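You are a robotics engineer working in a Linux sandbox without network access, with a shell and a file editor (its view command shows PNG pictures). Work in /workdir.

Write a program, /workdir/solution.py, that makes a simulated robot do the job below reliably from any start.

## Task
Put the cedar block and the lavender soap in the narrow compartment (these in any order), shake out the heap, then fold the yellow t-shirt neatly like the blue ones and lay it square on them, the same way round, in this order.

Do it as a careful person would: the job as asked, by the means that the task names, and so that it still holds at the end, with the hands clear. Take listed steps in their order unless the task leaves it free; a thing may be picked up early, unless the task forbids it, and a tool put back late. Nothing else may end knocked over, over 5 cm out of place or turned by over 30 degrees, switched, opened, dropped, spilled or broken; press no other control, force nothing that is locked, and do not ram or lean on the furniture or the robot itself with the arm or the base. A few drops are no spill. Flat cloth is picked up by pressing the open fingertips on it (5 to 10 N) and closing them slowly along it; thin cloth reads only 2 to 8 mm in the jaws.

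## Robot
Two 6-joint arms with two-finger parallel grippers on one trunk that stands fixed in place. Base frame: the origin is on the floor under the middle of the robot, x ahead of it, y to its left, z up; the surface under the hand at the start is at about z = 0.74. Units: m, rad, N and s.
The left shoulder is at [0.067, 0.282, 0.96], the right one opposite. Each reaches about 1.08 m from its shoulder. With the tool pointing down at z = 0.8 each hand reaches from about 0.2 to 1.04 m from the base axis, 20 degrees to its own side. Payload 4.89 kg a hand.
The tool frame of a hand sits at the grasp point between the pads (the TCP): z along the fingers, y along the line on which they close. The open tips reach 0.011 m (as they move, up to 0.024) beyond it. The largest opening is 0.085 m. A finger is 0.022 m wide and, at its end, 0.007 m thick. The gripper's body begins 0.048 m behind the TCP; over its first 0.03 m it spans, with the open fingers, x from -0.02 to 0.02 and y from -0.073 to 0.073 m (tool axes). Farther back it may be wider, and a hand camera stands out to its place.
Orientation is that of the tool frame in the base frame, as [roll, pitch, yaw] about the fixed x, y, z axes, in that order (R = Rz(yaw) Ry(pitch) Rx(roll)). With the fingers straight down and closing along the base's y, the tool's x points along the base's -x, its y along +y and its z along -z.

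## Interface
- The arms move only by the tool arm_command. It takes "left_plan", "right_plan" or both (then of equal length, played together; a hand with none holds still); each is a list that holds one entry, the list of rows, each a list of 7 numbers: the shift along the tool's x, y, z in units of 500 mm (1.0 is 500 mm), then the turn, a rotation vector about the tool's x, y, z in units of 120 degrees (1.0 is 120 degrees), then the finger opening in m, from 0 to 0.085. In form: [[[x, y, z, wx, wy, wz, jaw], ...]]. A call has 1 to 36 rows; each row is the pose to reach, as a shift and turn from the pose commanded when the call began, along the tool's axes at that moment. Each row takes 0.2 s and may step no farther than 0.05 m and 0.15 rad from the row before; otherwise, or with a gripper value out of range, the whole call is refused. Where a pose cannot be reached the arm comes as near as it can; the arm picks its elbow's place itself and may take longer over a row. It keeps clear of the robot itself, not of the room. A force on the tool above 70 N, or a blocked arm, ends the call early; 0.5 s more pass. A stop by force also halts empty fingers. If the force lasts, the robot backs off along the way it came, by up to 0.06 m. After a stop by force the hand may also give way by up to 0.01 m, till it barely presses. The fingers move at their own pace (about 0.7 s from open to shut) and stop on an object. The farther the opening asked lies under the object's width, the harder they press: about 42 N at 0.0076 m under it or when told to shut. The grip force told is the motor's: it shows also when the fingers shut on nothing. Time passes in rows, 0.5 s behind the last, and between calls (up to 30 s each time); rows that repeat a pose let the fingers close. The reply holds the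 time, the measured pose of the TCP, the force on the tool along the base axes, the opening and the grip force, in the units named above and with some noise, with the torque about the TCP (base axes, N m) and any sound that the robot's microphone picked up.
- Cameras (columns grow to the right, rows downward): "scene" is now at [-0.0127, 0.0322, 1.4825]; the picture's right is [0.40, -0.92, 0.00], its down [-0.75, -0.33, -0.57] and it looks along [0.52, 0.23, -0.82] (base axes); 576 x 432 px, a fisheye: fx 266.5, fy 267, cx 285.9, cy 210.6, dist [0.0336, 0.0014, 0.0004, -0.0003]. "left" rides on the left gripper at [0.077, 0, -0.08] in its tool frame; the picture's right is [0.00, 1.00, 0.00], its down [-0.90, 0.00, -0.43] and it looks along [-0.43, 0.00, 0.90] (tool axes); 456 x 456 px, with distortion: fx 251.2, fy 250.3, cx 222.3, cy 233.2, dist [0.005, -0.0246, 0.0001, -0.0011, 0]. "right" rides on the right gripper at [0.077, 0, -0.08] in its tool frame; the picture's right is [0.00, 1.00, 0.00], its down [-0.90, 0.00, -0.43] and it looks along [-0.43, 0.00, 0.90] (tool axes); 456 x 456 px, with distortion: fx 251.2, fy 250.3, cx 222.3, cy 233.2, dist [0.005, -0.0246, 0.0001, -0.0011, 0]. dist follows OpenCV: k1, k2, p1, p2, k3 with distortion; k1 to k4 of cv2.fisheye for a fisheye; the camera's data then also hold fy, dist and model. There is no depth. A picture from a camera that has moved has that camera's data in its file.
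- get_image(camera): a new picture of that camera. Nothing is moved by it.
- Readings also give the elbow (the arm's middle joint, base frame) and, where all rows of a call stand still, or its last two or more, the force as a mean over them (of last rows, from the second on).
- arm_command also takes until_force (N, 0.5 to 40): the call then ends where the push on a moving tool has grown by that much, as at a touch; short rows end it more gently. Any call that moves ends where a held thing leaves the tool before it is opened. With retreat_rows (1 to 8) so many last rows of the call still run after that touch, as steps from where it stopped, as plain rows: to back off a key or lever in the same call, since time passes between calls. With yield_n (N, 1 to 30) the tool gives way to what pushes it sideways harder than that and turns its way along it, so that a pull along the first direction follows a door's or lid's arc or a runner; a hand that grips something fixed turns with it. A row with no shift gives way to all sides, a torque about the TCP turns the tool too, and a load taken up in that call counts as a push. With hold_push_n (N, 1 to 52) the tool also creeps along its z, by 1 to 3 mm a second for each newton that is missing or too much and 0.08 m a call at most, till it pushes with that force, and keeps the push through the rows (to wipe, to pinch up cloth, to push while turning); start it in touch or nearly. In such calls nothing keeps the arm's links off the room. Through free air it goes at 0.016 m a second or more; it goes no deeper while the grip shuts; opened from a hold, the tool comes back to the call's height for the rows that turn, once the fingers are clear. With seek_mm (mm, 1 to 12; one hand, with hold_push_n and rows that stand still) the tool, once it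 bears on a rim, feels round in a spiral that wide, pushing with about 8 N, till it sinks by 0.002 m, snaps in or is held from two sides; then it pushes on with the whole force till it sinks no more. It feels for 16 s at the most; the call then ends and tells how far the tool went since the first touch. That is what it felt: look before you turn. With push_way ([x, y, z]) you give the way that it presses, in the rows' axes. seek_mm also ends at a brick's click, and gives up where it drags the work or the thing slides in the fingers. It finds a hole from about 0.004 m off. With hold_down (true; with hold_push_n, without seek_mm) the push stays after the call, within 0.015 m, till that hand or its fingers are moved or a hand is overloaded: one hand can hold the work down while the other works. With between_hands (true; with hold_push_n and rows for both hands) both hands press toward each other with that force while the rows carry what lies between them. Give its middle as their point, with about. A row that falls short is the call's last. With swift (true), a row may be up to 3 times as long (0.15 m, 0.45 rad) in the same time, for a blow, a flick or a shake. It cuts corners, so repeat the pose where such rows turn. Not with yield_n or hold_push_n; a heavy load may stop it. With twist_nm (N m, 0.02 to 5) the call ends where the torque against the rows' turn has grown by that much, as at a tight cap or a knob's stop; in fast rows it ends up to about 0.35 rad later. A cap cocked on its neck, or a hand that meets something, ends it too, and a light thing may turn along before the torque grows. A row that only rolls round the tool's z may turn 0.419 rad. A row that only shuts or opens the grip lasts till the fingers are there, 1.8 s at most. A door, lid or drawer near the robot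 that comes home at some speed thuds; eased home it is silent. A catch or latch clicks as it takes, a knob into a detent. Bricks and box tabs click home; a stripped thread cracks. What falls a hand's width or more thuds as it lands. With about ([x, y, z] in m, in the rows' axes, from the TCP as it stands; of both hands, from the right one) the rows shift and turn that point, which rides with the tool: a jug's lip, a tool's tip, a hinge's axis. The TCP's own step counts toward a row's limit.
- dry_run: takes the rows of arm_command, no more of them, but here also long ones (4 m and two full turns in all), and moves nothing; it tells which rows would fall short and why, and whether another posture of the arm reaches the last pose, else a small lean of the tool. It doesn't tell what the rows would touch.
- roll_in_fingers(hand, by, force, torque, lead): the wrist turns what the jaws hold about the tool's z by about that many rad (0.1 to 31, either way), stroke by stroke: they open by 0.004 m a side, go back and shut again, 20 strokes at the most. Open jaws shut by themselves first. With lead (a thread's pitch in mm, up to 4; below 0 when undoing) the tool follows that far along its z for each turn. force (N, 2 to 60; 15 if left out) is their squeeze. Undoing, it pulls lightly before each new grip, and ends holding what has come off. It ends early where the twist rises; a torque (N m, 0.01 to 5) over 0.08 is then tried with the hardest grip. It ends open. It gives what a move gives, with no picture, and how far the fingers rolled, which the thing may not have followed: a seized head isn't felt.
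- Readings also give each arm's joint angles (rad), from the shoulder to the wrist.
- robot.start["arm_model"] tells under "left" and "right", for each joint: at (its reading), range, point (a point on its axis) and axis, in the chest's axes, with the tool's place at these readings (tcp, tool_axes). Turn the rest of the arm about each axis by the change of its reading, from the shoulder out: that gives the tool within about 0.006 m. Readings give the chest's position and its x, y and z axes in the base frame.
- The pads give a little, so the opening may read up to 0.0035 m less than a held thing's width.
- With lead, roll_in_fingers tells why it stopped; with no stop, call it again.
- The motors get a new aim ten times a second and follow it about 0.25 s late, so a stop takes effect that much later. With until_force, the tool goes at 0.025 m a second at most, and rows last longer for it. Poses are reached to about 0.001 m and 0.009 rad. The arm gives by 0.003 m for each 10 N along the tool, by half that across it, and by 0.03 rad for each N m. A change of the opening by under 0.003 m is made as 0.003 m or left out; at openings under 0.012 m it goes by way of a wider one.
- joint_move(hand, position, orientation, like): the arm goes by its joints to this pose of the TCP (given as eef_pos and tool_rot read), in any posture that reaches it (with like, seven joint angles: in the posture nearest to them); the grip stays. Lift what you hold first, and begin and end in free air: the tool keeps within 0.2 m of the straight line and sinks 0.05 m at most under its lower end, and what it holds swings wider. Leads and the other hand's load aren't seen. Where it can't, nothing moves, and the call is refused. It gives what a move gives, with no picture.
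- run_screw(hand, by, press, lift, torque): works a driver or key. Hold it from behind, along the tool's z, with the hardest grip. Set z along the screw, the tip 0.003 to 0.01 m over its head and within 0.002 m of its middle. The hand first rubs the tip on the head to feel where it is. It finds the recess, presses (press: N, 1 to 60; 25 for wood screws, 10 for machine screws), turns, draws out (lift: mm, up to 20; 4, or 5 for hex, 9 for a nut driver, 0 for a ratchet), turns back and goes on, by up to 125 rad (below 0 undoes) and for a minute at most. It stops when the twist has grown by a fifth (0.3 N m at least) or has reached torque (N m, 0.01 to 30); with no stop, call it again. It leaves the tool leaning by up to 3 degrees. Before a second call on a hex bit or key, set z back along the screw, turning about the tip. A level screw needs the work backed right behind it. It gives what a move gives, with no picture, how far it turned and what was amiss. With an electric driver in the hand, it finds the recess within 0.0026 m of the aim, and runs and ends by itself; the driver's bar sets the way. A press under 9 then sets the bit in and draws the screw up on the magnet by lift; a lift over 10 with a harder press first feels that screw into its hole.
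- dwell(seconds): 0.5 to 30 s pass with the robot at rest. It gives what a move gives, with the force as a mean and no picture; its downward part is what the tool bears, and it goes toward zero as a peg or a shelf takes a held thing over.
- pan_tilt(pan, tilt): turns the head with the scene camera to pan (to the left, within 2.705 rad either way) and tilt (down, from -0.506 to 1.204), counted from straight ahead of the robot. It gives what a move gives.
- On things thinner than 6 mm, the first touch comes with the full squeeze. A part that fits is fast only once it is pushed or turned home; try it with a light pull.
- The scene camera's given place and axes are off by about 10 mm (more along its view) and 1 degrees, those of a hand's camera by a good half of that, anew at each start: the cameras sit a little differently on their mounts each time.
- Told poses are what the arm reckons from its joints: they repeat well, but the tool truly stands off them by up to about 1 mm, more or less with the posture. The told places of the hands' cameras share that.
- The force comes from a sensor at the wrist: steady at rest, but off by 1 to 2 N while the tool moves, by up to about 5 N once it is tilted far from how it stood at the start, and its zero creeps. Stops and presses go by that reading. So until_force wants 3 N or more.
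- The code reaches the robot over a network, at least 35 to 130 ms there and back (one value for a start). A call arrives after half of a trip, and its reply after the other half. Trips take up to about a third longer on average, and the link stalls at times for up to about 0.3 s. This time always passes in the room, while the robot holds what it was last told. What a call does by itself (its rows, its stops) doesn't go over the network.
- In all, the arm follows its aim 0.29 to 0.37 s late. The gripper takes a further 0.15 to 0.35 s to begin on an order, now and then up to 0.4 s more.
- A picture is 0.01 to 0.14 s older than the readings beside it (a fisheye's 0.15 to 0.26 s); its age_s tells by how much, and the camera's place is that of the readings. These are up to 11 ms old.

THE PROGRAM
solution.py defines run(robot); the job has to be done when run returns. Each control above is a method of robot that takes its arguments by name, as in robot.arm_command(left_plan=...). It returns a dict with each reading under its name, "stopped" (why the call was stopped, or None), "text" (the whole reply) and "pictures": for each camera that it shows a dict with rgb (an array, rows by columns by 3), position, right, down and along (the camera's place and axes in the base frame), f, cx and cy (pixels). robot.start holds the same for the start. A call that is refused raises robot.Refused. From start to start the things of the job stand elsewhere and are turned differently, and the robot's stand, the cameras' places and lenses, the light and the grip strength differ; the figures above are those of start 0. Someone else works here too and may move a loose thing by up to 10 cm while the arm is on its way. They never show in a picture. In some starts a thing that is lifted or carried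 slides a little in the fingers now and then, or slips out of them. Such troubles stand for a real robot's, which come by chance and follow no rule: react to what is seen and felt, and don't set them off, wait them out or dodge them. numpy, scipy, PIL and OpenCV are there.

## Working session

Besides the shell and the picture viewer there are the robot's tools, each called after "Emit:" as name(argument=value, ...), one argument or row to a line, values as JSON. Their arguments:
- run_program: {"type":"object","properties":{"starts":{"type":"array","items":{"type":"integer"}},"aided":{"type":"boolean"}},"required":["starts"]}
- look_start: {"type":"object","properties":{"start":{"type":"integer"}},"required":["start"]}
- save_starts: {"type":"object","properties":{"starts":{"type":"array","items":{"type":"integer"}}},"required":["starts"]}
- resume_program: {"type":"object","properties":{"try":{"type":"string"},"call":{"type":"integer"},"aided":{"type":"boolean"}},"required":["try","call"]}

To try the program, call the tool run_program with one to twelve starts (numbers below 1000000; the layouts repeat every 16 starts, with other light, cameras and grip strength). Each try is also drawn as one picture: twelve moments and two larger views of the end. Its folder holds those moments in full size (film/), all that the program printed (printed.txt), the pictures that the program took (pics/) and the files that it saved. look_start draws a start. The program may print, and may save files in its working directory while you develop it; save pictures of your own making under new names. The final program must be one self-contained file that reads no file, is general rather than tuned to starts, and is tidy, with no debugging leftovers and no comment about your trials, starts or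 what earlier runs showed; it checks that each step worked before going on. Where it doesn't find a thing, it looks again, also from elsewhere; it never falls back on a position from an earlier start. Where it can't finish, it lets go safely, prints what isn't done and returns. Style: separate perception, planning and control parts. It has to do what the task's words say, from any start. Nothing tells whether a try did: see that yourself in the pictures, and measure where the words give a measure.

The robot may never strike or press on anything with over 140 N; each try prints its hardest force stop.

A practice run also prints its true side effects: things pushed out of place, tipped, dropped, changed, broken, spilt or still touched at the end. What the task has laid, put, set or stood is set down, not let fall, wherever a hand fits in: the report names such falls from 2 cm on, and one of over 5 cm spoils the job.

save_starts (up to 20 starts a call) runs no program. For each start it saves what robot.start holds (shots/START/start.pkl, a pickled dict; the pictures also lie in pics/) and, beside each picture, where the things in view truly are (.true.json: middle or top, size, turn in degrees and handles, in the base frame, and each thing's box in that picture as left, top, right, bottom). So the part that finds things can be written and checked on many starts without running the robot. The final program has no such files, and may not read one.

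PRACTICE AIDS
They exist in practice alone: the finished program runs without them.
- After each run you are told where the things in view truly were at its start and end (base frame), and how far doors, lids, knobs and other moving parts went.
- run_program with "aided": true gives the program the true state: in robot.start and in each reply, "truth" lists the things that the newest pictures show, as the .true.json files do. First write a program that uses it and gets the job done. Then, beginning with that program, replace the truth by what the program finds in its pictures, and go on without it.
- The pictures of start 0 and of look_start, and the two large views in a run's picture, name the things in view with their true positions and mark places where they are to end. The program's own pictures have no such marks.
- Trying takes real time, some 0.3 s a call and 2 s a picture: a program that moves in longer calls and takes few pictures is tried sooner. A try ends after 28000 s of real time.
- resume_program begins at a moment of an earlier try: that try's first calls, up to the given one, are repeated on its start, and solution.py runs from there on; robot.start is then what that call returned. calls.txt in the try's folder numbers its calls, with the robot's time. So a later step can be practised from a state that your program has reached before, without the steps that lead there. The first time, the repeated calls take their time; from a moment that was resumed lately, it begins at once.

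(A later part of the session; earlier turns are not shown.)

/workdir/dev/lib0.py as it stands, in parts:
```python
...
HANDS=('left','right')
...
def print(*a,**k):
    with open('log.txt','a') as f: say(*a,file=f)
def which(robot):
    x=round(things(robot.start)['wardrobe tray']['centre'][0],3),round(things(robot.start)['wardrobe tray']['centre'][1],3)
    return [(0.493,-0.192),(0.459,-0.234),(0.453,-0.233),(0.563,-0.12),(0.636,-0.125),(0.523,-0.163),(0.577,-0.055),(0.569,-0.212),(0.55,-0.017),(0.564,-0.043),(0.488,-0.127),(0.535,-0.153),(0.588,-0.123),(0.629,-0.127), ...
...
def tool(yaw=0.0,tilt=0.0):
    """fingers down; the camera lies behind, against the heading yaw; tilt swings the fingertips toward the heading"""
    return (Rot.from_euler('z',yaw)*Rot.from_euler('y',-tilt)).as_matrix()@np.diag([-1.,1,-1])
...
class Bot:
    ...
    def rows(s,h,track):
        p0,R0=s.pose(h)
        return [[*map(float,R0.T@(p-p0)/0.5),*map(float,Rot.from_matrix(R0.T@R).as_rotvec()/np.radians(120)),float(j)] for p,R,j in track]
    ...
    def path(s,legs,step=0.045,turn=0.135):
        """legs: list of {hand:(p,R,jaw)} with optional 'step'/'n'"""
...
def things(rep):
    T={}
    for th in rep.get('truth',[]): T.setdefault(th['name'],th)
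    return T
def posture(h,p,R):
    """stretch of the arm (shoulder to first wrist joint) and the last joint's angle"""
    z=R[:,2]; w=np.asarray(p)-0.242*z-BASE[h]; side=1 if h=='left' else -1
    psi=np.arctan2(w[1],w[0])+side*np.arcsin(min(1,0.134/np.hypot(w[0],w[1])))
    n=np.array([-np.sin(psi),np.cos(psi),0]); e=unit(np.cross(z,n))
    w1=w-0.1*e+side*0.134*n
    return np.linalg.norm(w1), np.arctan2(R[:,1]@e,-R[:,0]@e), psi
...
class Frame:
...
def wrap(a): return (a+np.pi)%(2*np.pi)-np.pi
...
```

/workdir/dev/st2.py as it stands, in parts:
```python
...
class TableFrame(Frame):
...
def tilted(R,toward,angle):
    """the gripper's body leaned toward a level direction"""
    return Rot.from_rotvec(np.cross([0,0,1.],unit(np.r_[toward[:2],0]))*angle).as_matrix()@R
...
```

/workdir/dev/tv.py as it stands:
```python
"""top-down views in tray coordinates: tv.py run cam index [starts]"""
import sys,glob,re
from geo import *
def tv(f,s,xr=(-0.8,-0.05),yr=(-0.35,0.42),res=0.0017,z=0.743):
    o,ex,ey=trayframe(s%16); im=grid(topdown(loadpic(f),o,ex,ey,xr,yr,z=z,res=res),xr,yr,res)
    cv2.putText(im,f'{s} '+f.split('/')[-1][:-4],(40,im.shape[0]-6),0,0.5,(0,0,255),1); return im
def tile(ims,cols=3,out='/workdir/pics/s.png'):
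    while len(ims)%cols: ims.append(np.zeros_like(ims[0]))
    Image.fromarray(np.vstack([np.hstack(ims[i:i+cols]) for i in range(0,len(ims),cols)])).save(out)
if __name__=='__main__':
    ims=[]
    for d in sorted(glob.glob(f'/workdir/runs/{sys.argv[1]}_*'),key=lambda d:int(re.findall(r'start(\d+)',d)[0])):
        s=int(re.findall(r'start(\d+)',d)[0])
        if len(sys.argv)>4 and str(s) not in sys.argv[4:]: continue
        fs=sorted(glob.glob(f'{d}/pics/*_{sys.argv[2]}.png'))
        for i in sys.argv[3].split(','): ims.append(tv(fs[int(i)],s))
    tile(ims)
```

Emit:
run_program(
  starts=[0,1,2,4,5,7,10,11,12,13,14,15],
  aided=true,
)

```text
start 0: the program ran to its end; ended at 183 s after 78 calls; force stops 0; side effects: none; picture: runs/008_start0/film.png
truly, at the start (base frame, m): cedar block middle [0.618, 0.112, 0.75], turned 67.0 degrees; narrow compartment top [0.392, -0.102, 0.745], turned -132.0 degrees; lavender soap middle [0.545, 0.067, 0.75], turned 77.0 degrees; yellow t-shirt middle [0.794, 0.017, 0.772], its own corners (two of the hem, then the upper outer ends) [[0.736, 0.072, 0.741], [0.792, 0.025, 0.741], [0.755, -0.086, 0.741], [0.812, 0.11, 0.741]], the middle of its top edge [0.834, -0.059, 0.745], 21% lying open; folded blue t-shirt middle [0.514, -0.208, 0.776], turned -131.0 degrees; folded blue t-shirt middle [0.52, -0.217, 0.755], turned -132.0 degrees; wardrobe tray middle [0.493, -0.192, 0.755], turned -132.0 degrees; battery pack middle [1.007, -0.418, 0.807], turned -42.0 degrees
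truly, at the end (base frame, m): cedar block middle [0.44, -0.05, 0.755], turned 48.0 degrees; narrow compartment top [0.392, -0.102, 0.745], turned -132.0 degrees; lavender soap middle [0.377, -0.115, 0.755], turned 48.0 degrees; yellow t-shirt middle [0.505, -0.196, 0.804], its own corners (two of the hem, then the upper outer ends) [[0.583, -0.179, 0.788], [0.55, -0.253, 0.793], [0.518, -0.22, 0.808], [0.566, -0.233, 0.793]], the middle of its top edge [0.574, -0.274, 0.796], 27% lying open; folded blue t-shirt middle [0.514, -0.208, 0.776], turned -131.0 degrees; folded blue t-shirt middle [0.52, -0.217, 0.755], turned -132.0 degrees; wardrobe tray middle [0.493, -0.192, 0.755], turned -132.0 degrees
truly, parts that move: cordless stapler trigger slides from 0 (shut) to 7 (open) mm: -0 at the start, -0 to -0 on the way, -0 at the end

start 1: the program ran to its end; ended at 163 s after 74 calls; force stops 0; side effects: none; picture: runs/008_start1/film.png
truly, at the start (base frame, m): cedar block middle [0.611, 0.071, 0.75], turned -70.0 degrees; narrow compartment top [0.366, -0.137, 0.745], turned -136.0 degrees; lavender soap middle [0.49, 0.037, 0.75], turned 25.0 degrees; yellow t-shirt middle [0.725, -0.038, 0.772], its own corners (two of the hem, then the upper outer ends) [[0.666, 0.014, 0.741], [0.723, -0.031, 0.741], [0.69, -0.143, 0.741], [0.74, 0.055, 0.741]], the middle of its top edge [0.768, -0.114, 0.745], 20% lying open; folded blue t-shirt middle [0.479, -0.252, 0.776], turned -136.0 degrees; folded blue t-shirt middle [0.48, -0.262, 0.755], turned -137.0 degrees; wardrobe tray middle [0.459, -0.234, 0.755], turned -136.0 degrees; battery pack middle [0.972, -0.454, 0.807], turned -42.0 degrees
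truly, at the end (base frame, m): cedar block middle [0.416, -0.089, 0.755], turned -136.0 degrees; narrow compartment top [0.366, -0.137, 0.745], turned -136.0 degrees; lavender soap middle [0.351, -0.152, 0.755], turned 44.0 degrees; yellow t-shirt middle [0.491, -0.265, 0.808], its own corners (two of the hem, then the upper outer ends) [[0.532, -0.217, 0.788], [0.476, -0.267, 0.796], [0.506, -0.285, 0.787], [0.575, -0.351, 0.775]], the middle of its top edge [0.541, -0.274, 0.814], 24% lying open; folded blue t-shirt middle [0.479, -0.252, 0.776], turned -136.0 degrees; folded blue t-shirt middle [0.48, -0.262, 0.755], turned -137.0 degrees; wardrobe tray middle [0.459, -0.234, 0.755], turned -136.0 degrees
truly, parts that move: cordless stapler trigger slides from 0 (shut) to 7 (open) mm: -0 at the start, -0 to -0 on the way, -0 at the end

start 2: the program ran to its end; ended at 172 s after 74 calls; force stops 0; side effects: none; picture: runs/008_start2/film.png
truly, at the start (base frame, m): cedar block middle [0.54, 0.027, 0.75], turned 78.0 degrees; narrow compartment top [0.357, -0.138, 0.745], turned -135.0 degrees; lavender soap middle [0.449, 0.035, 0.75], turned -147.0 degrees; yellow t-shirt middle [0.727, -0.077, 0.772], its own corners (two of the hem, then the upper outer ends) [[0.655, -0.044, 0.741], [0.723, -0.07, 0.741], [0.724, -0.187, 0.741], [0.714, 0.017, 0.741]], the middle of its top edge [0.79, -0.136, 0.745], 21% lying open; folded blue t-shirt middle [0.473, -0.251, 0.776], turned -134.0 degrees; folded blue t-shirt middle [0.475, -0.26, 0.755], turned -136.0 degrees; wardrobe tray middle [0.453, -0.233, 0.755], turned -135.0 degrees
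truly, at the end (base frame, m): cedar block middle [0.491, -0.015, 0.75], turned 66.0 degrees; narrow compartment top [0.357, -0.138, 0.745], turned -135.0 degrees; lavender soap middle [0.344, -0.154, 0.755], turned -135.0 degrees; yellow t-shirt middle [0.476, -0.26, 0.806], its own corners (two of the hem, then the upper outer ends) [[0.509, -0.218, 0.788], [0.466, -0.259, 0.79], [0.475, -0.33, 0.791], [0.605, -0.28, 0.755]], the middle of its top edge [0.464, -0.266, 0.798], 26% lying open; folded blue t-shirt middle [0.473, -0.251, 0.776], turned -134.0 degrees; folded blue t-shirt middle [0.475, -0.26, 0.755], turned -136.0 degrees; wardrobe tray middle [0.453, -0.233, 0.755], turned -135.0 degrees
truly, parts that move: cordless stapler trigger slides from 0 (shut) to 7 (open) mm: -0 at the start, -0 to -0 on the way, -0 at the end

start 4: the program ran to its end; ended at 178 s after 75 calls; force stops 1, the hardest at 70 N; side effects: none; picture: runs/008_start4/film.png
truly, at the start (base frame, m): cedar block middle [0.781, 0.162, 0.75], turned -173.0 degrees; narrow compartment top [0.539, -0.03, 0.745], turned -134.0 degrees; lavender soap middle [0.656, 0.116, 0.75], turned -107.0 degrees; yellow t-shirt middle [0.897, 0.095, 0.772], its own corners (two of the hem, then the upper outer ends) [[0.847, 0.156, 0.741], [0.896, 0.103, 0.741], [0.847, -0.003, 0.741], [0.927, 0.185, 0.741]], the middle of its top edge [0.929, 0.014, 0.745], 21% lying open; folded blue t-shirt middle [0.656, -0.142, 0.776], turned -134.0 degrees; wardrobe tray middle [0.636, -0.125, 0.755], turned -134.0 degrees; folded blue t-shirt middle [0.659, -0.151, 0.755], turned -135.0 degrees
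truly, at the end (base frame, m): cedar block middle [0.595, 0.025, 0.755], turned -136.0 degrees; narrow compartment top [0.539, -0.03, 0.745], turned -134.0 degrees; lavender soap middle [0.554, -0.013, 0.755], turned -129.0 degrees; yellow t-shirt middle [0.657, -0.153, 0.809], its own corners (two of the hem, then the upper outer ends) [[0.742, -0.146, 0.792], [0.654, -0.176, 0.805], [0.732, -0.278, 0.768], [0.748, -0.131, 0.797]], the middle of its top edge [0.689, -0.211, 0.79], 25% lying open; folded blue t-shirt middle [0.656, -0.142, 0.776], turned -134.0 degrees; folded blue t-shirt middle [0.659, -0.151, 0.755], turned -135.0 degrees; wardrobe tray middle [0.636, -0.125, 0.755], turned -134.0 degrees

start 5: the program ran to its end; ended at 81 s after 34 calls; force stops 0; side effects: none; picture: runs/008_start5/film.png
truly, at the start (base frame, m): cedar block middle [0.637, 0.164, 0.75], turned 113.0 degrees; narrow compartment top [0.428, -0.067, 0.745], turned -135.0 degrees; lavender soap middle [0.589, 0.05, 0.75], turned -176.0 degrees; yellow t-shirt middle [0.819, 0.003, 0.772], its own corners (two of the hem, then the upper outer ends) [[0.776, 0.07, 0.741], [0.818, 0.011, 0.741], [0.757, -0.088, 0.741], [0.859, 0.089, 0.741]], the middle of its top edge [0.84, -0.081, 0.745], 21% lying open; folded blue t-shirt middle [0.543, -0.18, 0.776], turned -134.0 degrees; folded blue t-shirt middle [0.546, -0.189, 0.755], turned -136.0 degrees; wardrobe tray middle [0.523, -0.163, 0.755], turned -135.0 degrees
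truly, at the end (base frame, m): cedar block middle [0.477, -0.018, 0.755], turned 45.0 degrees; narrow compartment top [0.428, -0.067, 0.745], turned -135.0 degrees; lavender soap middle [0.414, -0.082, 0.755], turned -135.0 degrees; yellow t-shirt middle [0.812, 0.029, 0.749], its own corners (two of the hem, then the upper outer ends) [[0.927, 0.197, 0.742], [1.027, -0.072, 0.749], [0.808, -0.194, 0.748], [0.643, 0.207, 0.75]], the middle of its top edge [0.837, 0.045, 0.746], 62% lying open; folded blue t-shirt middle [0.543, -0.18, 0.776], turned -134.0 degrees; folded blue t-shirt middle [0.546, -0.189, 0.755], turned -136.0 degrees; wardrobe tray middle [0.523, -0.163, 0.755], turned -135.0 degrees

start 7: the program ran to its end; ended at 77 s after 35 calls; force stops 0; side effects: none; picture: runs/008_start7/film.png
truly, at the start (base frame, m): cedar block middle [0.658, 0.113, 0.75], turned -138.0 degrees; narrow compartment top [0.474, -0.116, 0.745], turned -136.0 degrees; lavender soap middle [0.56, 0.048, 0.75], turned 157.0 degrees; yellow t-shirt middle [0.84, -0.05, 0.772], its own corners (two of the hem, then the upper outer ends) [[0.797, 0.017, 0.741], [0.84, -0.042, 0.741], [0.778, -0.142, 0.741], [0.88, 0.036, 0.741]], the middle of its top edge [0.861, -0.134, 0.745], 21% lying open; folded blue t-shirt middle [0.589, -0.23, 0.776], turned -135.0 degrees; folded blue t-shirt middle [0.591, -0.239, 0.755], turned -136.0 degrees; wardrobe tray middle [0.569, -0.212, 0.755], turned -136.0 degrees
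truly, at the end (base frame, m): cedar block middle [0.527, -0.067, 0.755], turned -136.0 degrees; narrow compartment top [0.474, -0.116, 0.745], turned -136.0 degrees; lavender soap middle [0.463, -0.129, 0.755], turned -136.0 degrees; yellow t-shirt middle [0.864, -0.022, 0.749], its own corners (two of the hem, then the upper outer ends) [[0.992, 0.153, 0.742], [1.061, -0.117, 0.744], [0.853, -0.24, 0.748], [0.702, 0.159, 0.75]], the middle of its top edge [0.89, -0.006, 0.749], 62% lying open; folded blue t-shirt middle [0.589, -0.23, 0.776], turned -135.0 degrees; folded blue t-shirt middle [0.591, -0.239, 0.755], turned -136.0 degrees; wardrobe tray middle [0.569, -0.212, 0.755], turned -136.0 degrees

start 10: the program ran to its end; ended at 158 s after 74 calls; force stops 0; side effects: none; picture: runs/008_start10/film.png
truly, at the start (base frame, m): cedar block middle [0.574, 0.211, 0.75], turned -140.0 degrees; narrow compartment top [0.392, -0.032, 0.745], turned -135.0 degrees; lavender soap middle [0.521, 0.105, 0.75], turned -100.0 degrees; yellow t-shirt middle [0.773, 0.071, 0.772], its own corners (two of the hem, then the upper outer ends) [[0.74, 0.143, 0.741], [0.774, 0.079, 0.741], [0.7, -0.011, 0.741], [0.825, 0.151, 0.741]], the middle of its top edge [0.783, -0.015, 0.745], 21% lying open; folded blue t-shirt middle [0.508, -0.145, 0.776], turned -134.0 degrees; folded blue t-shirt middle [0.51, -0.153, 0.755], turned -136.0 degrees; wardrobe tray middle [0.488, -0.127, 0.755], turned -135.0 degrees
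truly, at the end (base frame, m): cedar block middle [0.444, 0.017, 0.755], turned -135.0 degrees; narrow compartment top [0.392, -0.032, 0.745], turned -135.0 degrees; lavender soap middle [0.379, -0.047, 0.755], turned -135.0 degrees; yellow t-shirt middle [0.535, -0.165, 0.797], its own corners (two of the hem, then the upper outer ends) [[0.502, -0.125, 0.788], [0.466, -0.176, 0.792], [0.55, -0.218, 0.788], [0.713, -0.187, 0.747]], the middle of its top edge [0.601, -0.302, 0.769], 36% lying open; folded blue t-shirt middle [0.508, -0.145, 0.776], turned -134.0 degrees; folded blue t-shirt middle [0.51, -0.153, 0.755], turned -136.0 degrees; wardrobe tray middle [0.488, -0.127, 0.755], turned -135.0 degrees

start 11: the program ran to its end; ended at 169 s after 74 calls; force stops 0; side effects: none; picture: runs/008_start11/film.png
truly, at the start (base frame, m): cedar block middle [0.633, 0.161, 0.75], turned 73.0 degrees; narrow compartment top [0.448, -0.049, 0.745], turned -140.0 degrees; lavender soap middle [0.608, 0.076, 0.75], turned 124.0 degrees; yellow t-shirt middle [0.838, 0.004, 0.772], its own corners (two of the hem, then the upper outer ends) [[0.762, 0.027, 0.741], [0.833, 0.009, 0.741], [0.849, -0.106, 0.741], [0.813, 0.095, 0.741]], the middle of its top edge [0.908, -0.047, 0.745], 20% lying open; folded blue t-shirt middle [0.553, -0.172, 0.776], turned -139.0 degrees; folded blue t-shirt middle [0.552, -0.183, 0.755], turned -141.0 degrees; wardrobe tray middle [0.535, -0.153, 0.755], turned -140.0 degrees
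truly, at the end (base frame, m): cedar block middle [0.487, -0.008, 0.755], turned 42.0 degrees; narrow compartment top [0.434, -0.056, 0.745], turned -138.0 degrees; lavender soap middle [0.421, -0.068, 0.755], turned 43.0 degrees; yellow t-shirt middle [0.602, -0.225, 0.787], its own corners (two of the hem, then the upper outer ends) [[0.515, -0.1, 0.788], [0.545, -0.158, 0.788], [0.603, -0.337, 0.746], [0.719, -0.23, 0.743]], the middle of its top edge [0.646, -0.3, 0.741], 39% lying open; folded blue t-shirt middle [0.544, -0.175, 0.776], turned -137.0 degrees; folded blue t-shirt middle [0.544, -0.185, 0.755], turned -139.0 degrees; wardrobe tray middle [0.524, -0.156, 0.755], turned -138.0 degrees

start 12: the program ran to its end; ended at 160 s after 74 calls; force stops 0; side effects: none; picture: runs/008_start12/film.png
truly, at the start (base frame, m): cedar block middle [0.685, 0.204, 0.75], turned 25.0 degrees; narrow compartment top [0.493, -0.027, 0.745], turned -135.0 degrees; lavender soap middle [0.637, 0.126, 0.75], turned -124.0 degrees; yellow t-shirt middle [0.832, 0.056, 0.772], its own corners (two of the hem, then the upper outer ends) [[0.772, 0.108, 0.741], [0.829, 0.063, 0.741], [0.798, -0.05, 0.741], [0.846, 0.149, 0.741]], the middle of its top edge [0.876, -0.019, 0.745], 20% lying open; folded blue t-shirt middle [0.608, -0.14, 0.776], turned -135.0 degrees; folded blue t-shirt middle [0.61, -0.149, 0.755], turned -136.0 degrees; wardrobe tray middle [0.588, -0.123, 0.755], turned -135.0 degrees
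truly, at the end (base frame, m): cedar block middle [0.543, 0.02, 0.755], turned 45.0 degrees; narrow compartment top [0.493, -0.027, 0.745], turned -135.0 degrees; lavender soap middle [0.479, -0.042, 0.755], turned -135.0 degrees; yellow t-shirt middle [0.617, -0.144, 0.805], its own corners (two of the hem, then the upper outer ends) [[0.673, -0.152, 0.804], [0.601, -0.179, 0.788], [0.628, -0.178, 0.795], [0.739, -0.182, 0.769]], the middle of its top edge [0.668, -0.207, 0.788], 27% lying open; folded blue t-shirt middle [0.608, -0.14, 0.776], turned -135.0 degrees; folded blue t-shirt middle [0.61, -0.149, 0.755], turned -136.0 degrees; wardrobe tray middle [0.588, -0.123, 0.755], turned -135.0 degrees

start 13: the program ran to its end; ended at 206 s after 83 calls; force stops 2, the hardest at 70 N; side effects: ct tray was pushed out of place; picture: runs/008_start13/film.png
truly, at the start (base frame, m): cedar block middle [0.709, 0.156, 0.75], turned 170.0 degrees; narrow compartment top [0.534, -0.032, 0.745], turned -135.0 degrees; lavender soap middle [0.656, 0.097, 0.75], turned 45.0 degrees; yellow t-shirt middle [0.91, 0.015, 0.772], its own corners (two of the hem, then the upper outer ends) [[0.865, 0.08, 0.741], [0.91, 0.023, 0.741], [0.852, -0.079, 0.741], [0.948, 0.102, 0.741]], the middle of its top edge [0.935, -0.068, 0.745], 21% lying open; folded blue t-shirt middle [0.649, -0.145, 0.776], turned -134.0 degrees; folded blue t-shirt middle [0.652, -0.153, 0.755], turned -136.0 degrees; wardrobe tray middle [0.629, -0.127, 0.755], turned -135.0 degrees
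truly, at the end (base frame, m): cedar block middle [0.584, 0.011, 0.75], turned -132.0 degrees; narrow compartment top [0.425, -0.088, 0.745], turned -124.0 degrees; lavender soap middle [0.746, 0.065, 0.75], turned 46.0 degrees; yellow t-shirt middle [0.652, -0.131, 0.79], its own corners (two of the hem, then the upper outer ends) [[0.745, -0.137, 0.772], [0.637, -0.206, 0.805], [0.648, -0.208, 0.802], [0.785, -0.158, 0.741]], the middle of its top edge [0.706, -0.183, 0.757], 26% lying open; folded blue t-shirt middle [0.563, -0.191, 0.776], turned -105.0 degrees; folded blue t-shirt middle [0.571, -0.187, 0.755], turned -121.0 degrees; wardrobe tray middle [0.537, -0.162, 0.755], turned -124.0 degrees

start 14: the program ran to its end; ended at 171 s after 74 calls; force stops 0; side effects: none; picture: runs/008_start14/film.png
truly, at the start (base frame, m): cedar block middle [0.652, 0.177, 0.75], turned -144.0 degrees; narrow compartment top [0.4, -0.03, 0.745], turned -134.0 degrees; lavender soap middle [0.513, 0.152, 0.75], turned 46.0 degrees; yellow t-shirt middle [0.756, 0.035, 0.772], its own corners (two of the hem, then the upper outer ends) [[0.723, 0.108, 0.741], [0.757, 0.043, 0.741], [0.681, -0.046, 0.741], [0.808, 0.114, 0.741]], the middle of its top edge [0.765, -0.051, 0.745], 21% lying open; folded blue t-shirt middle [0.518, -0.14, 0.776], turned -133.0 degrees; folded blue t-shirt middle [0.522, -0.149, 0.755], turned -135.0 degrees; wardrobe tray middle [0.497, -0.123, 0.755], turned -134.0 degrees
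truly, at the end (base frame, m): cedar block middle [0.448, 0.021, 0.755], turned -133.0 degrees; narrow compartment top [0.4, -0.03, 0.745], turned -134.0 degrees; lavender soap middle [0.386, -0.043, 0.755], turned 47.0 degrees; yellow t-shirt middle [0.512, -0.127, 0.806], its own corners (two of the hem, then the upper outer ends) [[0.565, -0.127, 0.819], [0.557, -0.163, 0.793], [0.521, -0.2, 0.79], [0.573, -0.126, 0.794]], the middle of its top edge [0.576, -0.192, 0.791], 25% lying open; folded blue t-shirt middle [0.518, -0.14, 0.776], turned -133.0 degrees; folded blue t-shirt middle [0.522, -0.149, 0.755], turned -135.0 degrees; wardrobe tray middle [0.497, -0.123, 0.755], turned -134.0 degrees

start 15: the program ran to its end; ended at 90 s after 38 calls; force stops 1, the hardest at 70 N; side effects: none; picture: runs/008_start15/film.png
truly, at the start (base frame, m): cedar block middle [0.596, 0.191, 0.75], turned -5.0 degrees; narrow compartment top [0.397, -0.018, 0.745], turned -135.0 degrees; lavender soap middle [0.531, 0.117, 0.75], turned 136.0 degrees; yellow t-shirt middle [0.79, 0.094, 0.772], its own corners (two of the hem, then the upper outer ends) [[0.738, 0.154, 0.741], [0.788, 0.101, 0.741], [0.742, -0.006, 0.741], [0.817, 0.184, 0.741]], the middle of its top edge [0.823, 0.014, 0.745], 21% lying open; folded blue t-shirt middle [0.513, -0.13, 0.776], turned -134.0 degrees; folded blue t-shirt middle [0.516, -0.138, 0.755], turned -135.0 degrees; wardrobe tray middle [0.493, -0.112, 0.755], turned -135.0 degrees
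truly, at the end (base frame, m): cedar block middle [0.449, 0.032, 0.755], turned 45.0 degrees; narrow compartment top [0.397, -0.018, 0.745], turned -135.0 degrees; lavender soap middle [0.385, -0.032, 0.755], turned -135.0 degrees; yellow t-shirt middle [0.785, 0.08, 0.749], its own corners (two of the hem, then the upper outer ends) [[0.892, 0.247, 0.742], [1.0, -0.014, 0.744], [0.778, -0.142, 0.747], [0.622, 0.255, 0.752]], the middle of its top edge [0.815, 0.095, 0.751], 62% lying open; folded blue t-shirt middle [0.513, -0.13, 0.776], turned -134.0 degrees; folded blue t-shirt middle [0.516, -0.138, 0.755], turned -135.0 degrees
```

```bash
cd /workdir/dev; cat > seq.py <<'E'
"""rows of top-down hand views per start: seq.py run first count starts..."""
import sys,glob
from tv import *
run,first,cnt=sys.argv[1],int(sys.argv[2]),int(sys.argv[3]); ims=[]
for s in map(int,sys.argv[4:]):
    fs=sorted(glob.glob(f'/workdir/runs/{run}_start{s}/pics/*_left.png'))
    for i in range(first,first+cnt):
        if i<len(fs):
            last=i==len(fs)-1 and i>=5
            ims.append(tv(fs[i],s,(-0.25,0.27) if last else (-0.64,-0.12),(-0.27,0.27),0.52/300,0.8 if last else 0.745)[:310,:300])
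        else: ims.append(np.zeros((310,300,3),np.uint8))
tile(ims,cnt,'/workdir/pics/a.png')
E
python3 seq.py 008 2 5 0 1 2 14; for s in 5 7 15; do tail -12 ../runs/008_start$s/log.txt | cut -c1-250; done; grep -B3 -A1 STOP ../runs/008_start{4,13,15}/log.txt | cut -c1-300
```

```text
[]
[shut] t=60.3 real=435 l:[0.917 0.18  0.825] F[-0.5  0.1  0.4] gap 0.0000 26N r:[0.746 0.126 0.859] F[ 0.1  0.7 -0.1] gap 0.0000 27N None
[]
[lift] t=63.1 real=440 l:[0.789 0.354 1.191] F[-0.2  0.1  0.5] gap 0.0000 26N r:[0.558 0.123 1.23 ] F[-0.1  0.3 -0.6] gap 0.0000 26N None
[shake] t=66.1 real=445 l:[0.789 0.355 1.19 ] F[-0.2  0.5  0.1] gap 0.0000 26N r:[0.557 0.124 1.23 ] F[-0.1  0.9 -0.1] gap 0.0000 27N None
   shirt [array([-0.54 ,  0.031,  0.742]), array([-0.421,  0.292,  0.749]), array([-0.18 ,  0.223,  0.748]), array([-0.346, -0.177,  0.75 ]), array([-0.369,  0.075,  0.746])] open 0.62 top 0.776
lay from 0.4043999999999999
[laid] t=74.0 real=460 l:[0.821 0.324 0.775] F[ 0.8 -0.2 -0.1] gap 0.0000 26N r:[0.604 0.08  0.775] F[0.1 0.6 0.1] gap 0.0000 27N None
[]
[open] t=75.8 real=464 l:[0.821 0.324 0.774] F[ 0.2 -0.2  0.1] gap 0.0449 0N r:[0.604 0.08  0.775] F[ 0.   0.4 -0.1] gap 0.0449 0N None
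   shirt [array([-0.54 ,  0.031,  0.742]), array([-0.421,  0.292,  0.749]), array([-0.18 ,  0.223,  0.748]), array([-0.346, -0.177,  0.75 ]), array([-0.369,  0.075,  0.746])] open 0.62 top 0.776
   lay both hem [-0.497  0.372] ang -29.1 width 0.324 length 0.319 area 0.0929 near [-0.146 -0.161 -0.164 -0.163 -0.161 -0.16  -0.208 -0.221] far [ 0.165  0.163  0.163  0.161  0.16   0.219  0.231 -0.095]
[]
[shut] t=56.3 real=346 l:[0.987 0.136 0.829] F[-0.6  0.2  0. ] gap 0.0000 16N r:[0.805 0.083 0.846] F[ 0.2 -0.5  0. ] gap 0.0000 17N None
[]
[lift] t=59.5 real=351 l:[0.824 0.325 1.19 ] F[-0.3 -0.1  0.1] gap 0.0000 16N r:[0.59  0.094 1.229] F[ 0.1  0.2 -0.1] gap 0.0000 18N None
[shake] t=62.1 real=356 l:[0.824 0.325 1.189] F[ 0.1 -0.1 -0.4] gap 0.0000 15N r:[0.593 0.092 1.23 ] F[-0.3 -0.8 -0.2] gap 0.0000 18N None
   shirt [array([-0.558,  0.031,  0.742]), array([-0.42 ,  0.273,  0.744]), array([-0.185,  0.217,  0.748]), array([-0.353, -0.174,  0.75 ]), array([-0.374,  0.075,  0.749])] open 0.62 top 0.775
lay from 0.35369999999999996
[laid] t=69.3 real=370 l:[0.832 0.318 0.775] F[ 0.1  0.  -0.1] gap 0.0000 16N r:[0.614 0.071 0.774] F[-0.1 -0.2  0. ] gap 0.0000 18N None
[]
[open] t=71.8 real=374 l:[0.832 0.318 0.775] F[-0.1  0.  -0.2] gap 0.0456 0N r:[0.614 0.071 0.775] F[-0.1 -0.2  0.3] gap 0.0456 0N None
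   shirt [array([-0.558,  0.031,  0.742]), array([-0.42 ,  0.273,  0.744]), array([-0.185,  0.217,  0.748]), array([-0.353, -0.174,  0.75 ]), array([-0.374,  0.075,  0.749])] open 0.62 top 0.775
   lay both hem [-0.487  0.394] ang -29.9 width 0.325 length 0.320 area 0.0955 near [-0.153 -0.161 -0.164 -0.164 -0.162 -0.161 -0.22  -0.23 ] far [ 0.164  0.164  0.163  0.161  0.17   0.231  0.239 -0.085]
['stops so far: 1, the hardest at 70 N']
[shut] t=68.2 real=370 l:[0.882 0.231 0.824] F[-0.6 -0.1  0.2] gap 0.0000 36N r:[0.721 0.165 0.856] F[0.5 0.1 0.4] gap 0.0000 36N None
['stops so far: 1, the hardest at 70 N']
[lift] t=71.5 real=376 l:[0.761 0.404 1.189] F[-0.2 -0.6 -0.5] gap 0.0000 36N r:[0.529 0.179 1.261] F[-0.2  0.1 -0.1] gap 0.0000 36N None
[shake] t=75.3 real=383 l:[0.76  0.404 1.19 ] F[-0.4 -0.2  0.1] gap 0.0000 36N r:[0.529 0.181 1.259] F[-0.1  0.1  0.1] gap 0.0000 36N None
   shirt [array([-0.536,  0.028,  0.742]), array([-0.428,  0.289,  0.744]), array([-0.18 ,  0.223,  0.747]), array([-0.351, -0.168,  0.752]), array([-0.374,  0.081,  0.751])] open 0.62 top 0.776
lay from 0.4199999999999999
[laid] t=83.2 real=399 l:[0.801 0.36  0.775] F[ 0.  -0.7  0.3] gap 0.0000 36N r:[0.583 0.122 0.775] F[0.3 0.1 0.1] gap 0.0000 36N None
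['stops so far: 1, the hardest at 70 N']
[open] t=84.8 real=402 l:[0.801 0.36  0.775] F[ 0.2 -0.4  0.1] gap 0.0453 0N r:[0.583 0.122 0.775] F[0.2 0.2 0.1] gap 0.0447 0N None
   shirt [array([-0.536,  0.028,  0.742]), array([-0.428,  0.289,  0.744]), array([-0.18 ,  0.223,  0.747]), array([-0.351, -0.168,  0.752]), array([-0.374,  0.081,  0.751])] open 0.62 top 0.776
   lay both hem [-0.503  0.352] ang -26.8 width 0.317 length 0.298 area 0.0890 near [-0.151 -0.159 -0.16  -0.158 -0.156 -0.2   -0.22 ] far [0.16  0.159 0.158 0.156 0.174 0.223 0.213]
../runs/008_start4/log.txt-[grip] t=5.8 real=9 l:[0.655 0.116 0.765] F[ 0.3 -0.4  0.2] gap 0.0519 24N r:[ 0.538 -0.157  1.023] F[0.  0.1 0.1] gap 0.0852 0N None
../runs/008_start4/log.txt:STOP stopped in row 7 (left hand): the held thing left the tool; the commanded pose is now the measured one
../runs/008_start4/log.txt-[grip] t=14.7 real=36 l:[0.781 0.162 0.765] F[0.  0.3 0. ] gap 0.0501 23N r:[ 0.538 -0.157  1.023] F[ 0.2 -0.4 -0.3] gap 0.0852 0N None
../runs/008_start4/log.txt:STOP stopped in row 8 (left hand): the force on the tool passed its limit at 70 N (the readings are from after the stop); the commanded pose is now the measured one
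../runs/008_start4/log.txt-[above] t=22.9 real=52 l:[0.93  0.19  0.903] F[-0.1  0.2 -0.3] gap 0.0303 0N r:[ 0.858 -0.007  0.902] F[-0.3  0.4 -0.4] gap 0.0357 0N None
--
../runs/008_start13/log.txt-[grip] t=9.5 real=15 l:[0.655 0.096 0.767] F[-1.4 -1.6  5.5] gap 0.0391 2N r:[ 0.629 -0.18   1.06 ] F[-0.5 -0.3  0. ] gap 0.0851 0N None
../runs/008_start13/log.txt:STOP stopped in row 15 (left hand): the force on the tool passed its limit at 70 N (the readings are from after the stop); the commanded pose is now the measured one
../runs/008_start13/log.txt-[grip] t=18.6 real=34 l:[0.734 0.052 0.792] F[-5.5 -7.  18.5] gap 0.0331 7N r:[ 0.628 -0.18   1.06 ] F[-0.2 -0.2  0.2] gap 0.0851 0N None
../runs/008_start13/log.txt-[grip] t=31.9 real=59 l:[0.74  0.057 0.781] F[-2.9  1.3 32.1] gap 0.0471 14N r:[ 0.628 -0.181  1.06 ] F[0.  0.1 0. ] gap 0.0851 0N None
../runs/008_start13/log.txt-[grip] t=43.3 real=84 l:[0.708 0.156 0.765] F[0.8 0.1 0.4] gap 0.0502 22N r:[ 0.629 -0.181  1.06 ] F[ 0.6 -0.3  0.4] gap 0.0851 0N None
../runs/008_start13/log.txt:STOP stopped in row 10 (left hand): the force on the tool passed its limit at 70 N (the readings are from after the stop); the commanded pose is now the measured one
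../runs/008_start13/log.txt-[above] t=51.5 real=100 l:[0.951 0.108 0.904] F[0.3 0.4 0.8] gap 0.0296 0N r:[ 0.863 -0.084  0.903] F[-0.1 -0.7  0.8] gap 0.0365 0N None
--
../runs/008_start15/log.txt:STOP stopped in row 1 (left hand): the force on the tool passed its limit at 70 N (the readings are from after the stop); the commanded pose is now the measured one
../runs/008_start15/log.txt-[grip] t=8.1 real=14 l:[0.535 0.114 0.783] F[-1.7 -1.8  5.1] gap 0.0273 0N r:[ 0.538 -0.158  1.095] F[0.1 0.  0. ] gap 0.0852 0N stopped in row 1 (left hand): the force on the tool passed its limit at 70 N (the readings are from after the stop); the commanded pose is now 
```

View /workdir/pics/a.png

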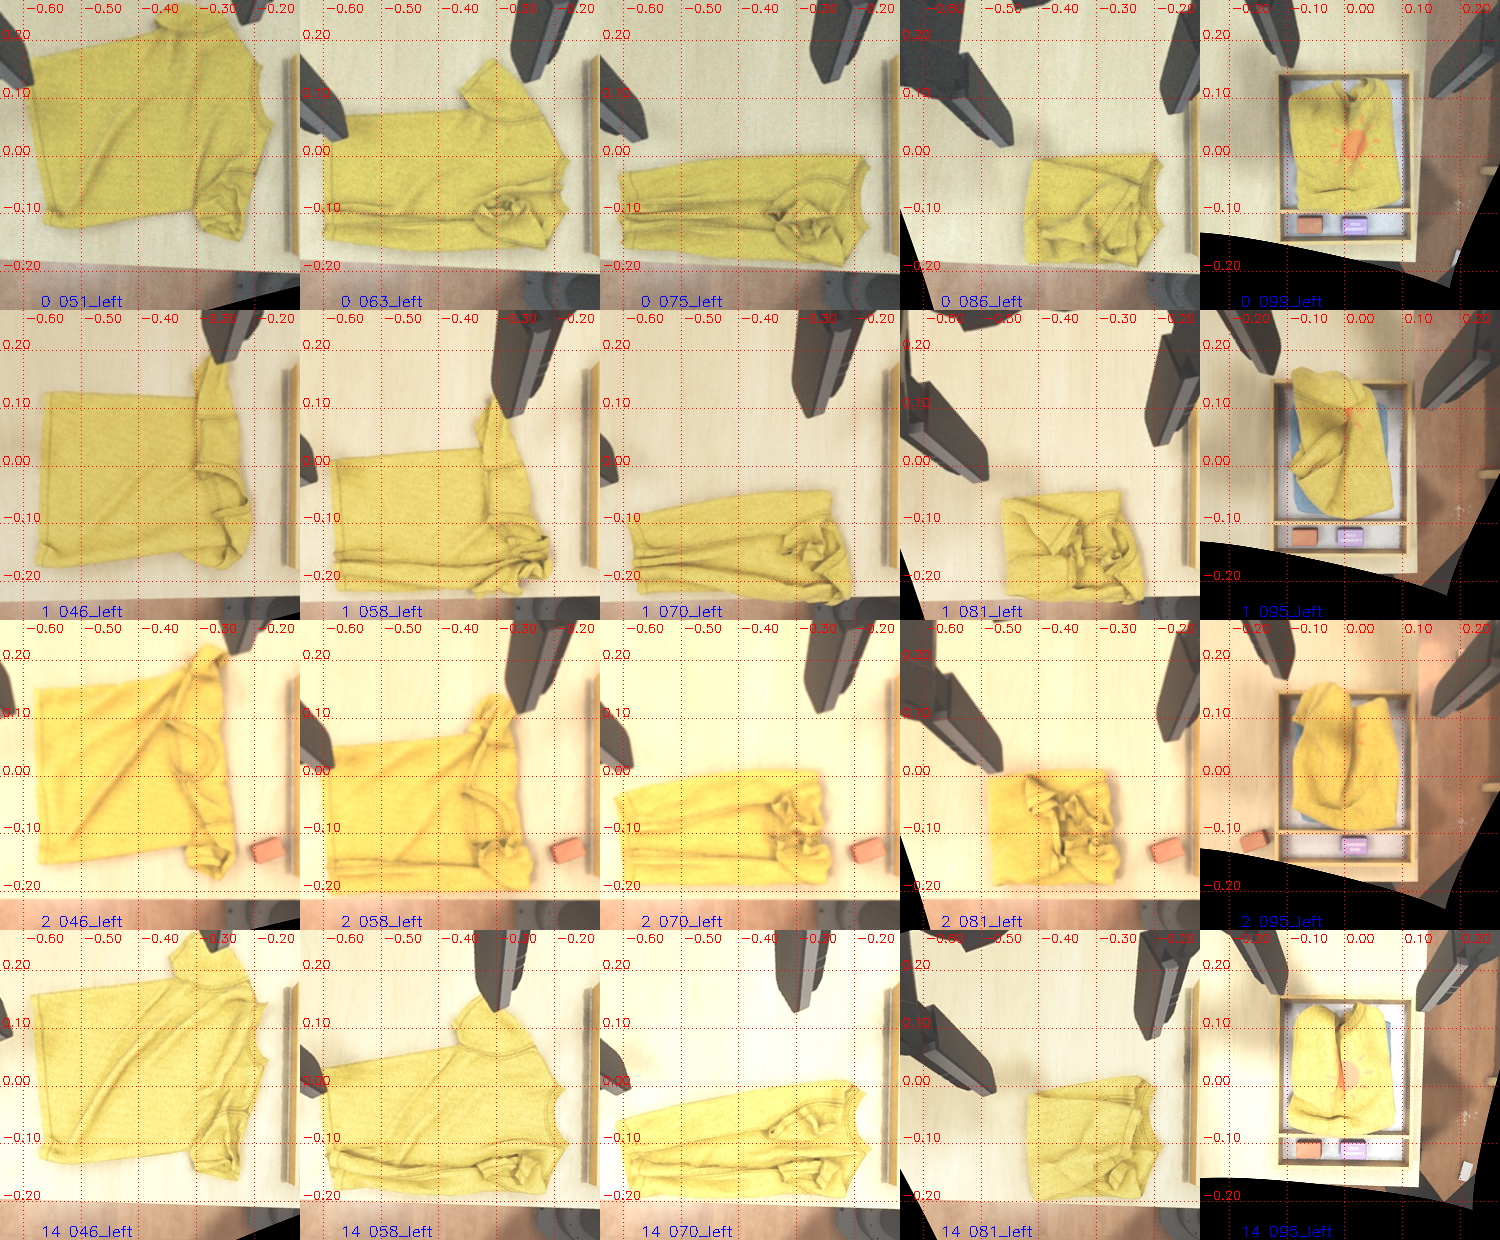

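```bash
cd /workdir/dev; python3 seq.py 008 2 5 10 11 12 4 13; grep -A3 -e '^\[pre' ../runs/008_start5/log.txt | tail -4 | cut -c1-400;  grep -A3 -e '^\[pre' ../runs/008_start7/log.txt | tail -4 | cut -c1-400; for s in 0 1 2 14 10 11 12 4 13; do echo $s $(grep '^\[shut' ../runs/008_start$s/log.txt | sed -E 's/.*real=([0-9]+) l.*gap ([0-9.]+) ([0-9]+)N r.*gap ([0-9.]+) ([0-9]+)N.*/\2,\3|\4,\5 /' | sed 's/0\.00//g') $(grep -o 'open [0-9.]* top [0-9.]*' ../runs/008_start$s/log.txt | awk '{printf "%s/%s ",$2,$4}'); done
```

```text
[pre] t=57.0 real=429 l:[0.917 0.18  0.841] F[-0.2  0.1 -0.1] gap 0.0405 0N r:[0.745 0.126 0.876] F[-0.5  1.1  0. ] gap 0.0244 0N None
[touch] t=58.8 real=433 l:[0.917 0.18  0.827] F[-0.8  0.1  0.7] gap 0.0405 0N r:[0.745 0.126 0.861] F[-0.2  0.7  0. ] gap 0.0244 0N None
[]
[shut] t=60.3 real=435 l:[0.917 0.18  0.825] F[-0.5  0.1  0.4] gap 0.0000 26N r:[0.746 0.126 0.859] F[ 0.1  0.7 -0.1] gap 0.0000 27N None
[pre] t=53.0 real=340 l:[0.984 0.136 0.843] F[-0.6  0.1  0.1] gap 0.0405 0N r:[0.806 0.083 0.865] F[-0.1 -0.3 -0.1] gap 0.0237 0N None
[touch] t=54.8 real=343 l:[0.987 0.136 0.83 ] F[-0.9  0.4  0. ] gap 0.0405 0N r:[0.805 0.083 0.85 ] F[ 0.1 -0.6  0.6] gap 0.0237 0N None
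[]
[shut] t=56.3 real=346 l:[0.987 0.136 0.829] F[-0.6  0.2  0. ] gap 0.0000 16N r:[0.805 0.083 0.846] F[ 0.2 -0.5  0. ] gap 0.0000 17N None
0 32,7|38,42 46,12|18,42 32,42|46,10 35,13|38,42 38,42|0.0399,0 63,12|0.0399,0 0.64/0.782 0.12/1.224 0.87/0.773 0.71/0.775 0.49/0.778 0.29/0.808 0.27/0.832
1 32,6|48,25 56,5|32,25 40,25|40,25 36,25|53,18 36,25|0.0400,0 48,25|0.0400,0 0.66/0.772 0.14/1.216 0.71/0.774 0.6/0.788 0.43/0.781 0.29/0.794 0.24/0.85
2 35,6|35,40 29,40|33,11 33,40|73,6 29,39|68,7 35,40|0.0396,0 64,22|0.0396,0 0.65/0.771 0.12/1.275 0.71/0.794 0.63/0.788 0.45/0.783 0.28/0.79 0.26/0.844
14 28,12|44,36 44,8|36,9 44,36|40,36 28,36|48,4 40,36|0.0404,0 60,21|0.0404,0 0.61/0.779 0.12/1.26 0.84/0.784 0.71/0.778 0.49/0.777 0.3/0.804 0.25/0.838
10 28,25|48,26 52,5|52,3 36,26|36,26 32,26|48,26 40,25|0.0400,0 76,16|0.0400,0 0.62/0.779 0.13/1.188 0.75/0.775 0.64/0.791 0.42/0.79 0.27/0.805 0.36/0.843
11 29,14|32,44 29,44|35,17 32,44|35,44 29,44|48,44 51,7|0.0403,0 45,44|0.0403,0 0.66/0.769 0.1/1.237 0.79/0.784 0.51/0.816 0.38/0.805 0.31/0.804 0.39/0.83
12 29,42|41,41 31,42|41,10 31,42|43,42 19,42|41,41 24,42|0.0396,0 53,42|0.0396,0 0.62/0.78 0.12/1.242 0.88/0.774 0.7/0.774 0.53/0.781 0.31/0.789 0.27/0.845
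4 39,5|48,23 33,23|39,23 33,23|27,23 36,5|69,5 45,6|0.0405,0 72,14|0.0405,0 0.57/0.777 0.11/1.222 0.81/0.773 0.72/0.77 0.51/0.783 0.29/0.786 0.25/0.873
13 27,5|53,14 42,22|34,3 76,9|42,22 30,2|42,22 34,22|0.0395,0 76,8|0.0395,0 0.57/0.777 0.15/1.207 0.8/0.77 0.68/0.775 0.48/0.78 0.28/0.799 0.26/0.826
```

View /workdir/pics/a.png

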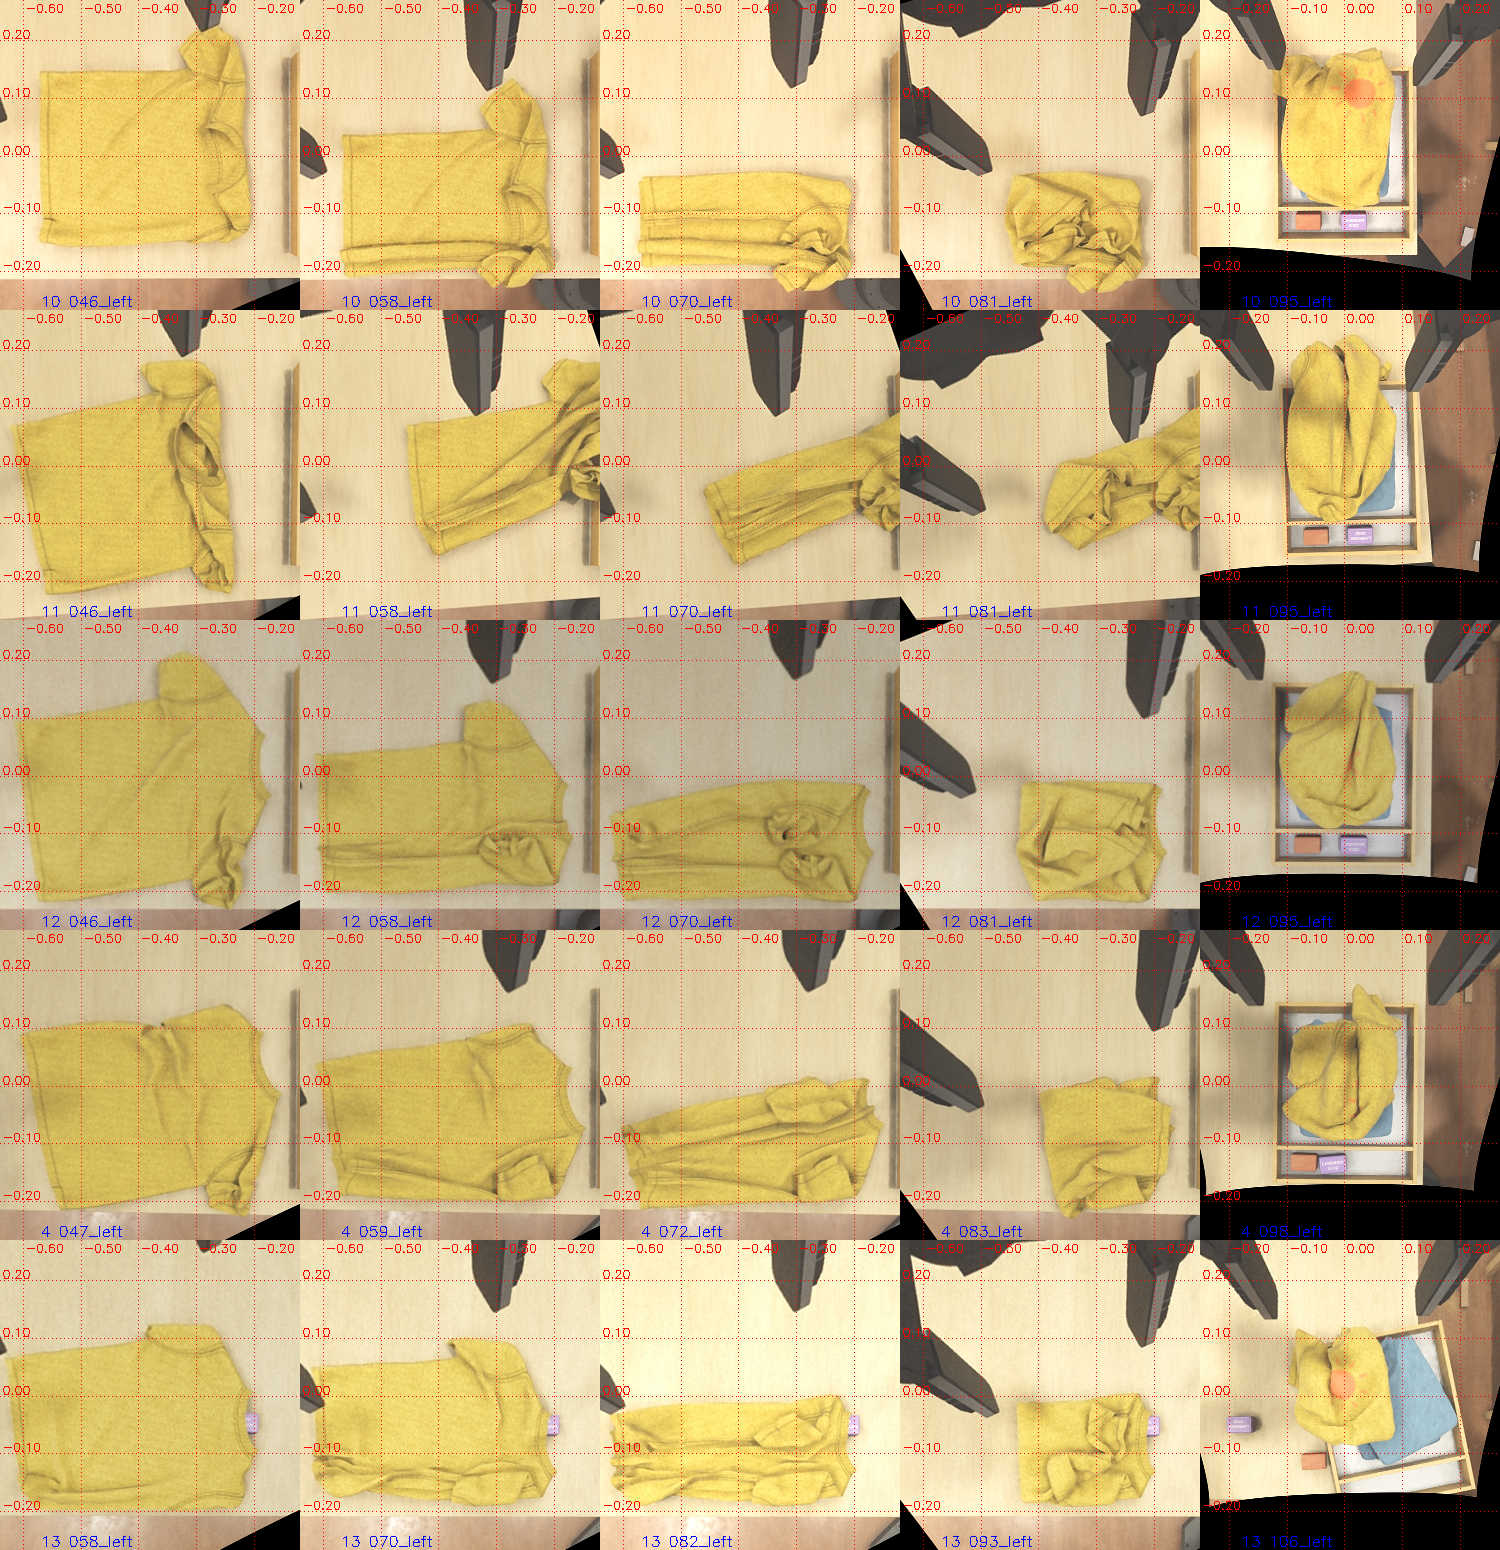

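```bash
cd /workdir/dev; cat > e7.py <<'E'
def run(robot):
    b=Bot(robot); T=things(robot.start); F=Frame(T); k=which(robot); G=TableFrame(F,k)
    def dry(P):
        tr=b.path([{h:(p+[0,0,0.0],R,0.04) for h,(p,R) in P.items()}],step=9,turn=9)
        r=robot.dry_run(**{h+'_plan':[b.rows(h,t)] for h,t in tr.items()})
        return r
    def pair(c,a,d,ll,lr,z,flipl=0,flipr=0):
        """a: heading from left to right hand"""
        v=np.array([np.cos(a),np.sin(a),0]); c=np.r_[c[:2],z]
        RL=tilted(tool(wrap(a+flipl*np.pi)),-v,ll); RR=tilted(tool(wrap(a+np.pi+flipr*np.pi)),v,lr)
        return {'left':(c-v*d/2-RL[:,2]*0.02,RL),'right':(c+v*d/2-RR[:,2]*0.02,RR)}
    first=True
    for name,c,a,z in (('pick',G(-0.19,0.105,0),G.a+np.pi/2,0.86),('mid',G(-0.1,0.15,0),G.a+np.pi/4,1.2),('pile',F(0,0.12,0),F.a,0.90),('near',F(0,-0.1,0),F.a,1.0)):
        for flipl,flipr in ((0,0),(0,1),(1,0)):
            for ll,lr in ((0,0),(0.15,0.15),(0.3,0.3),(0.45,0.45),(0.5,0),(0,0.5)):
                P=pair(c,wrap(a),0.14,ll,lr,z,flipl,flipr)
                try: r=dry(P); t=r['text']
                except Exception as e: t='EXC '+str(e)
                if first: print(r); first=False
                print(name,flipl,flipr,ll,lr,[np.round(posture(h,*P[h])[:2],2) for h in HANDS],t.replace('\n',' | ')[:300])
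E
cat lib0.py stB.py st2.py e7.py > ../solution.py
```

```text
(no output)
```

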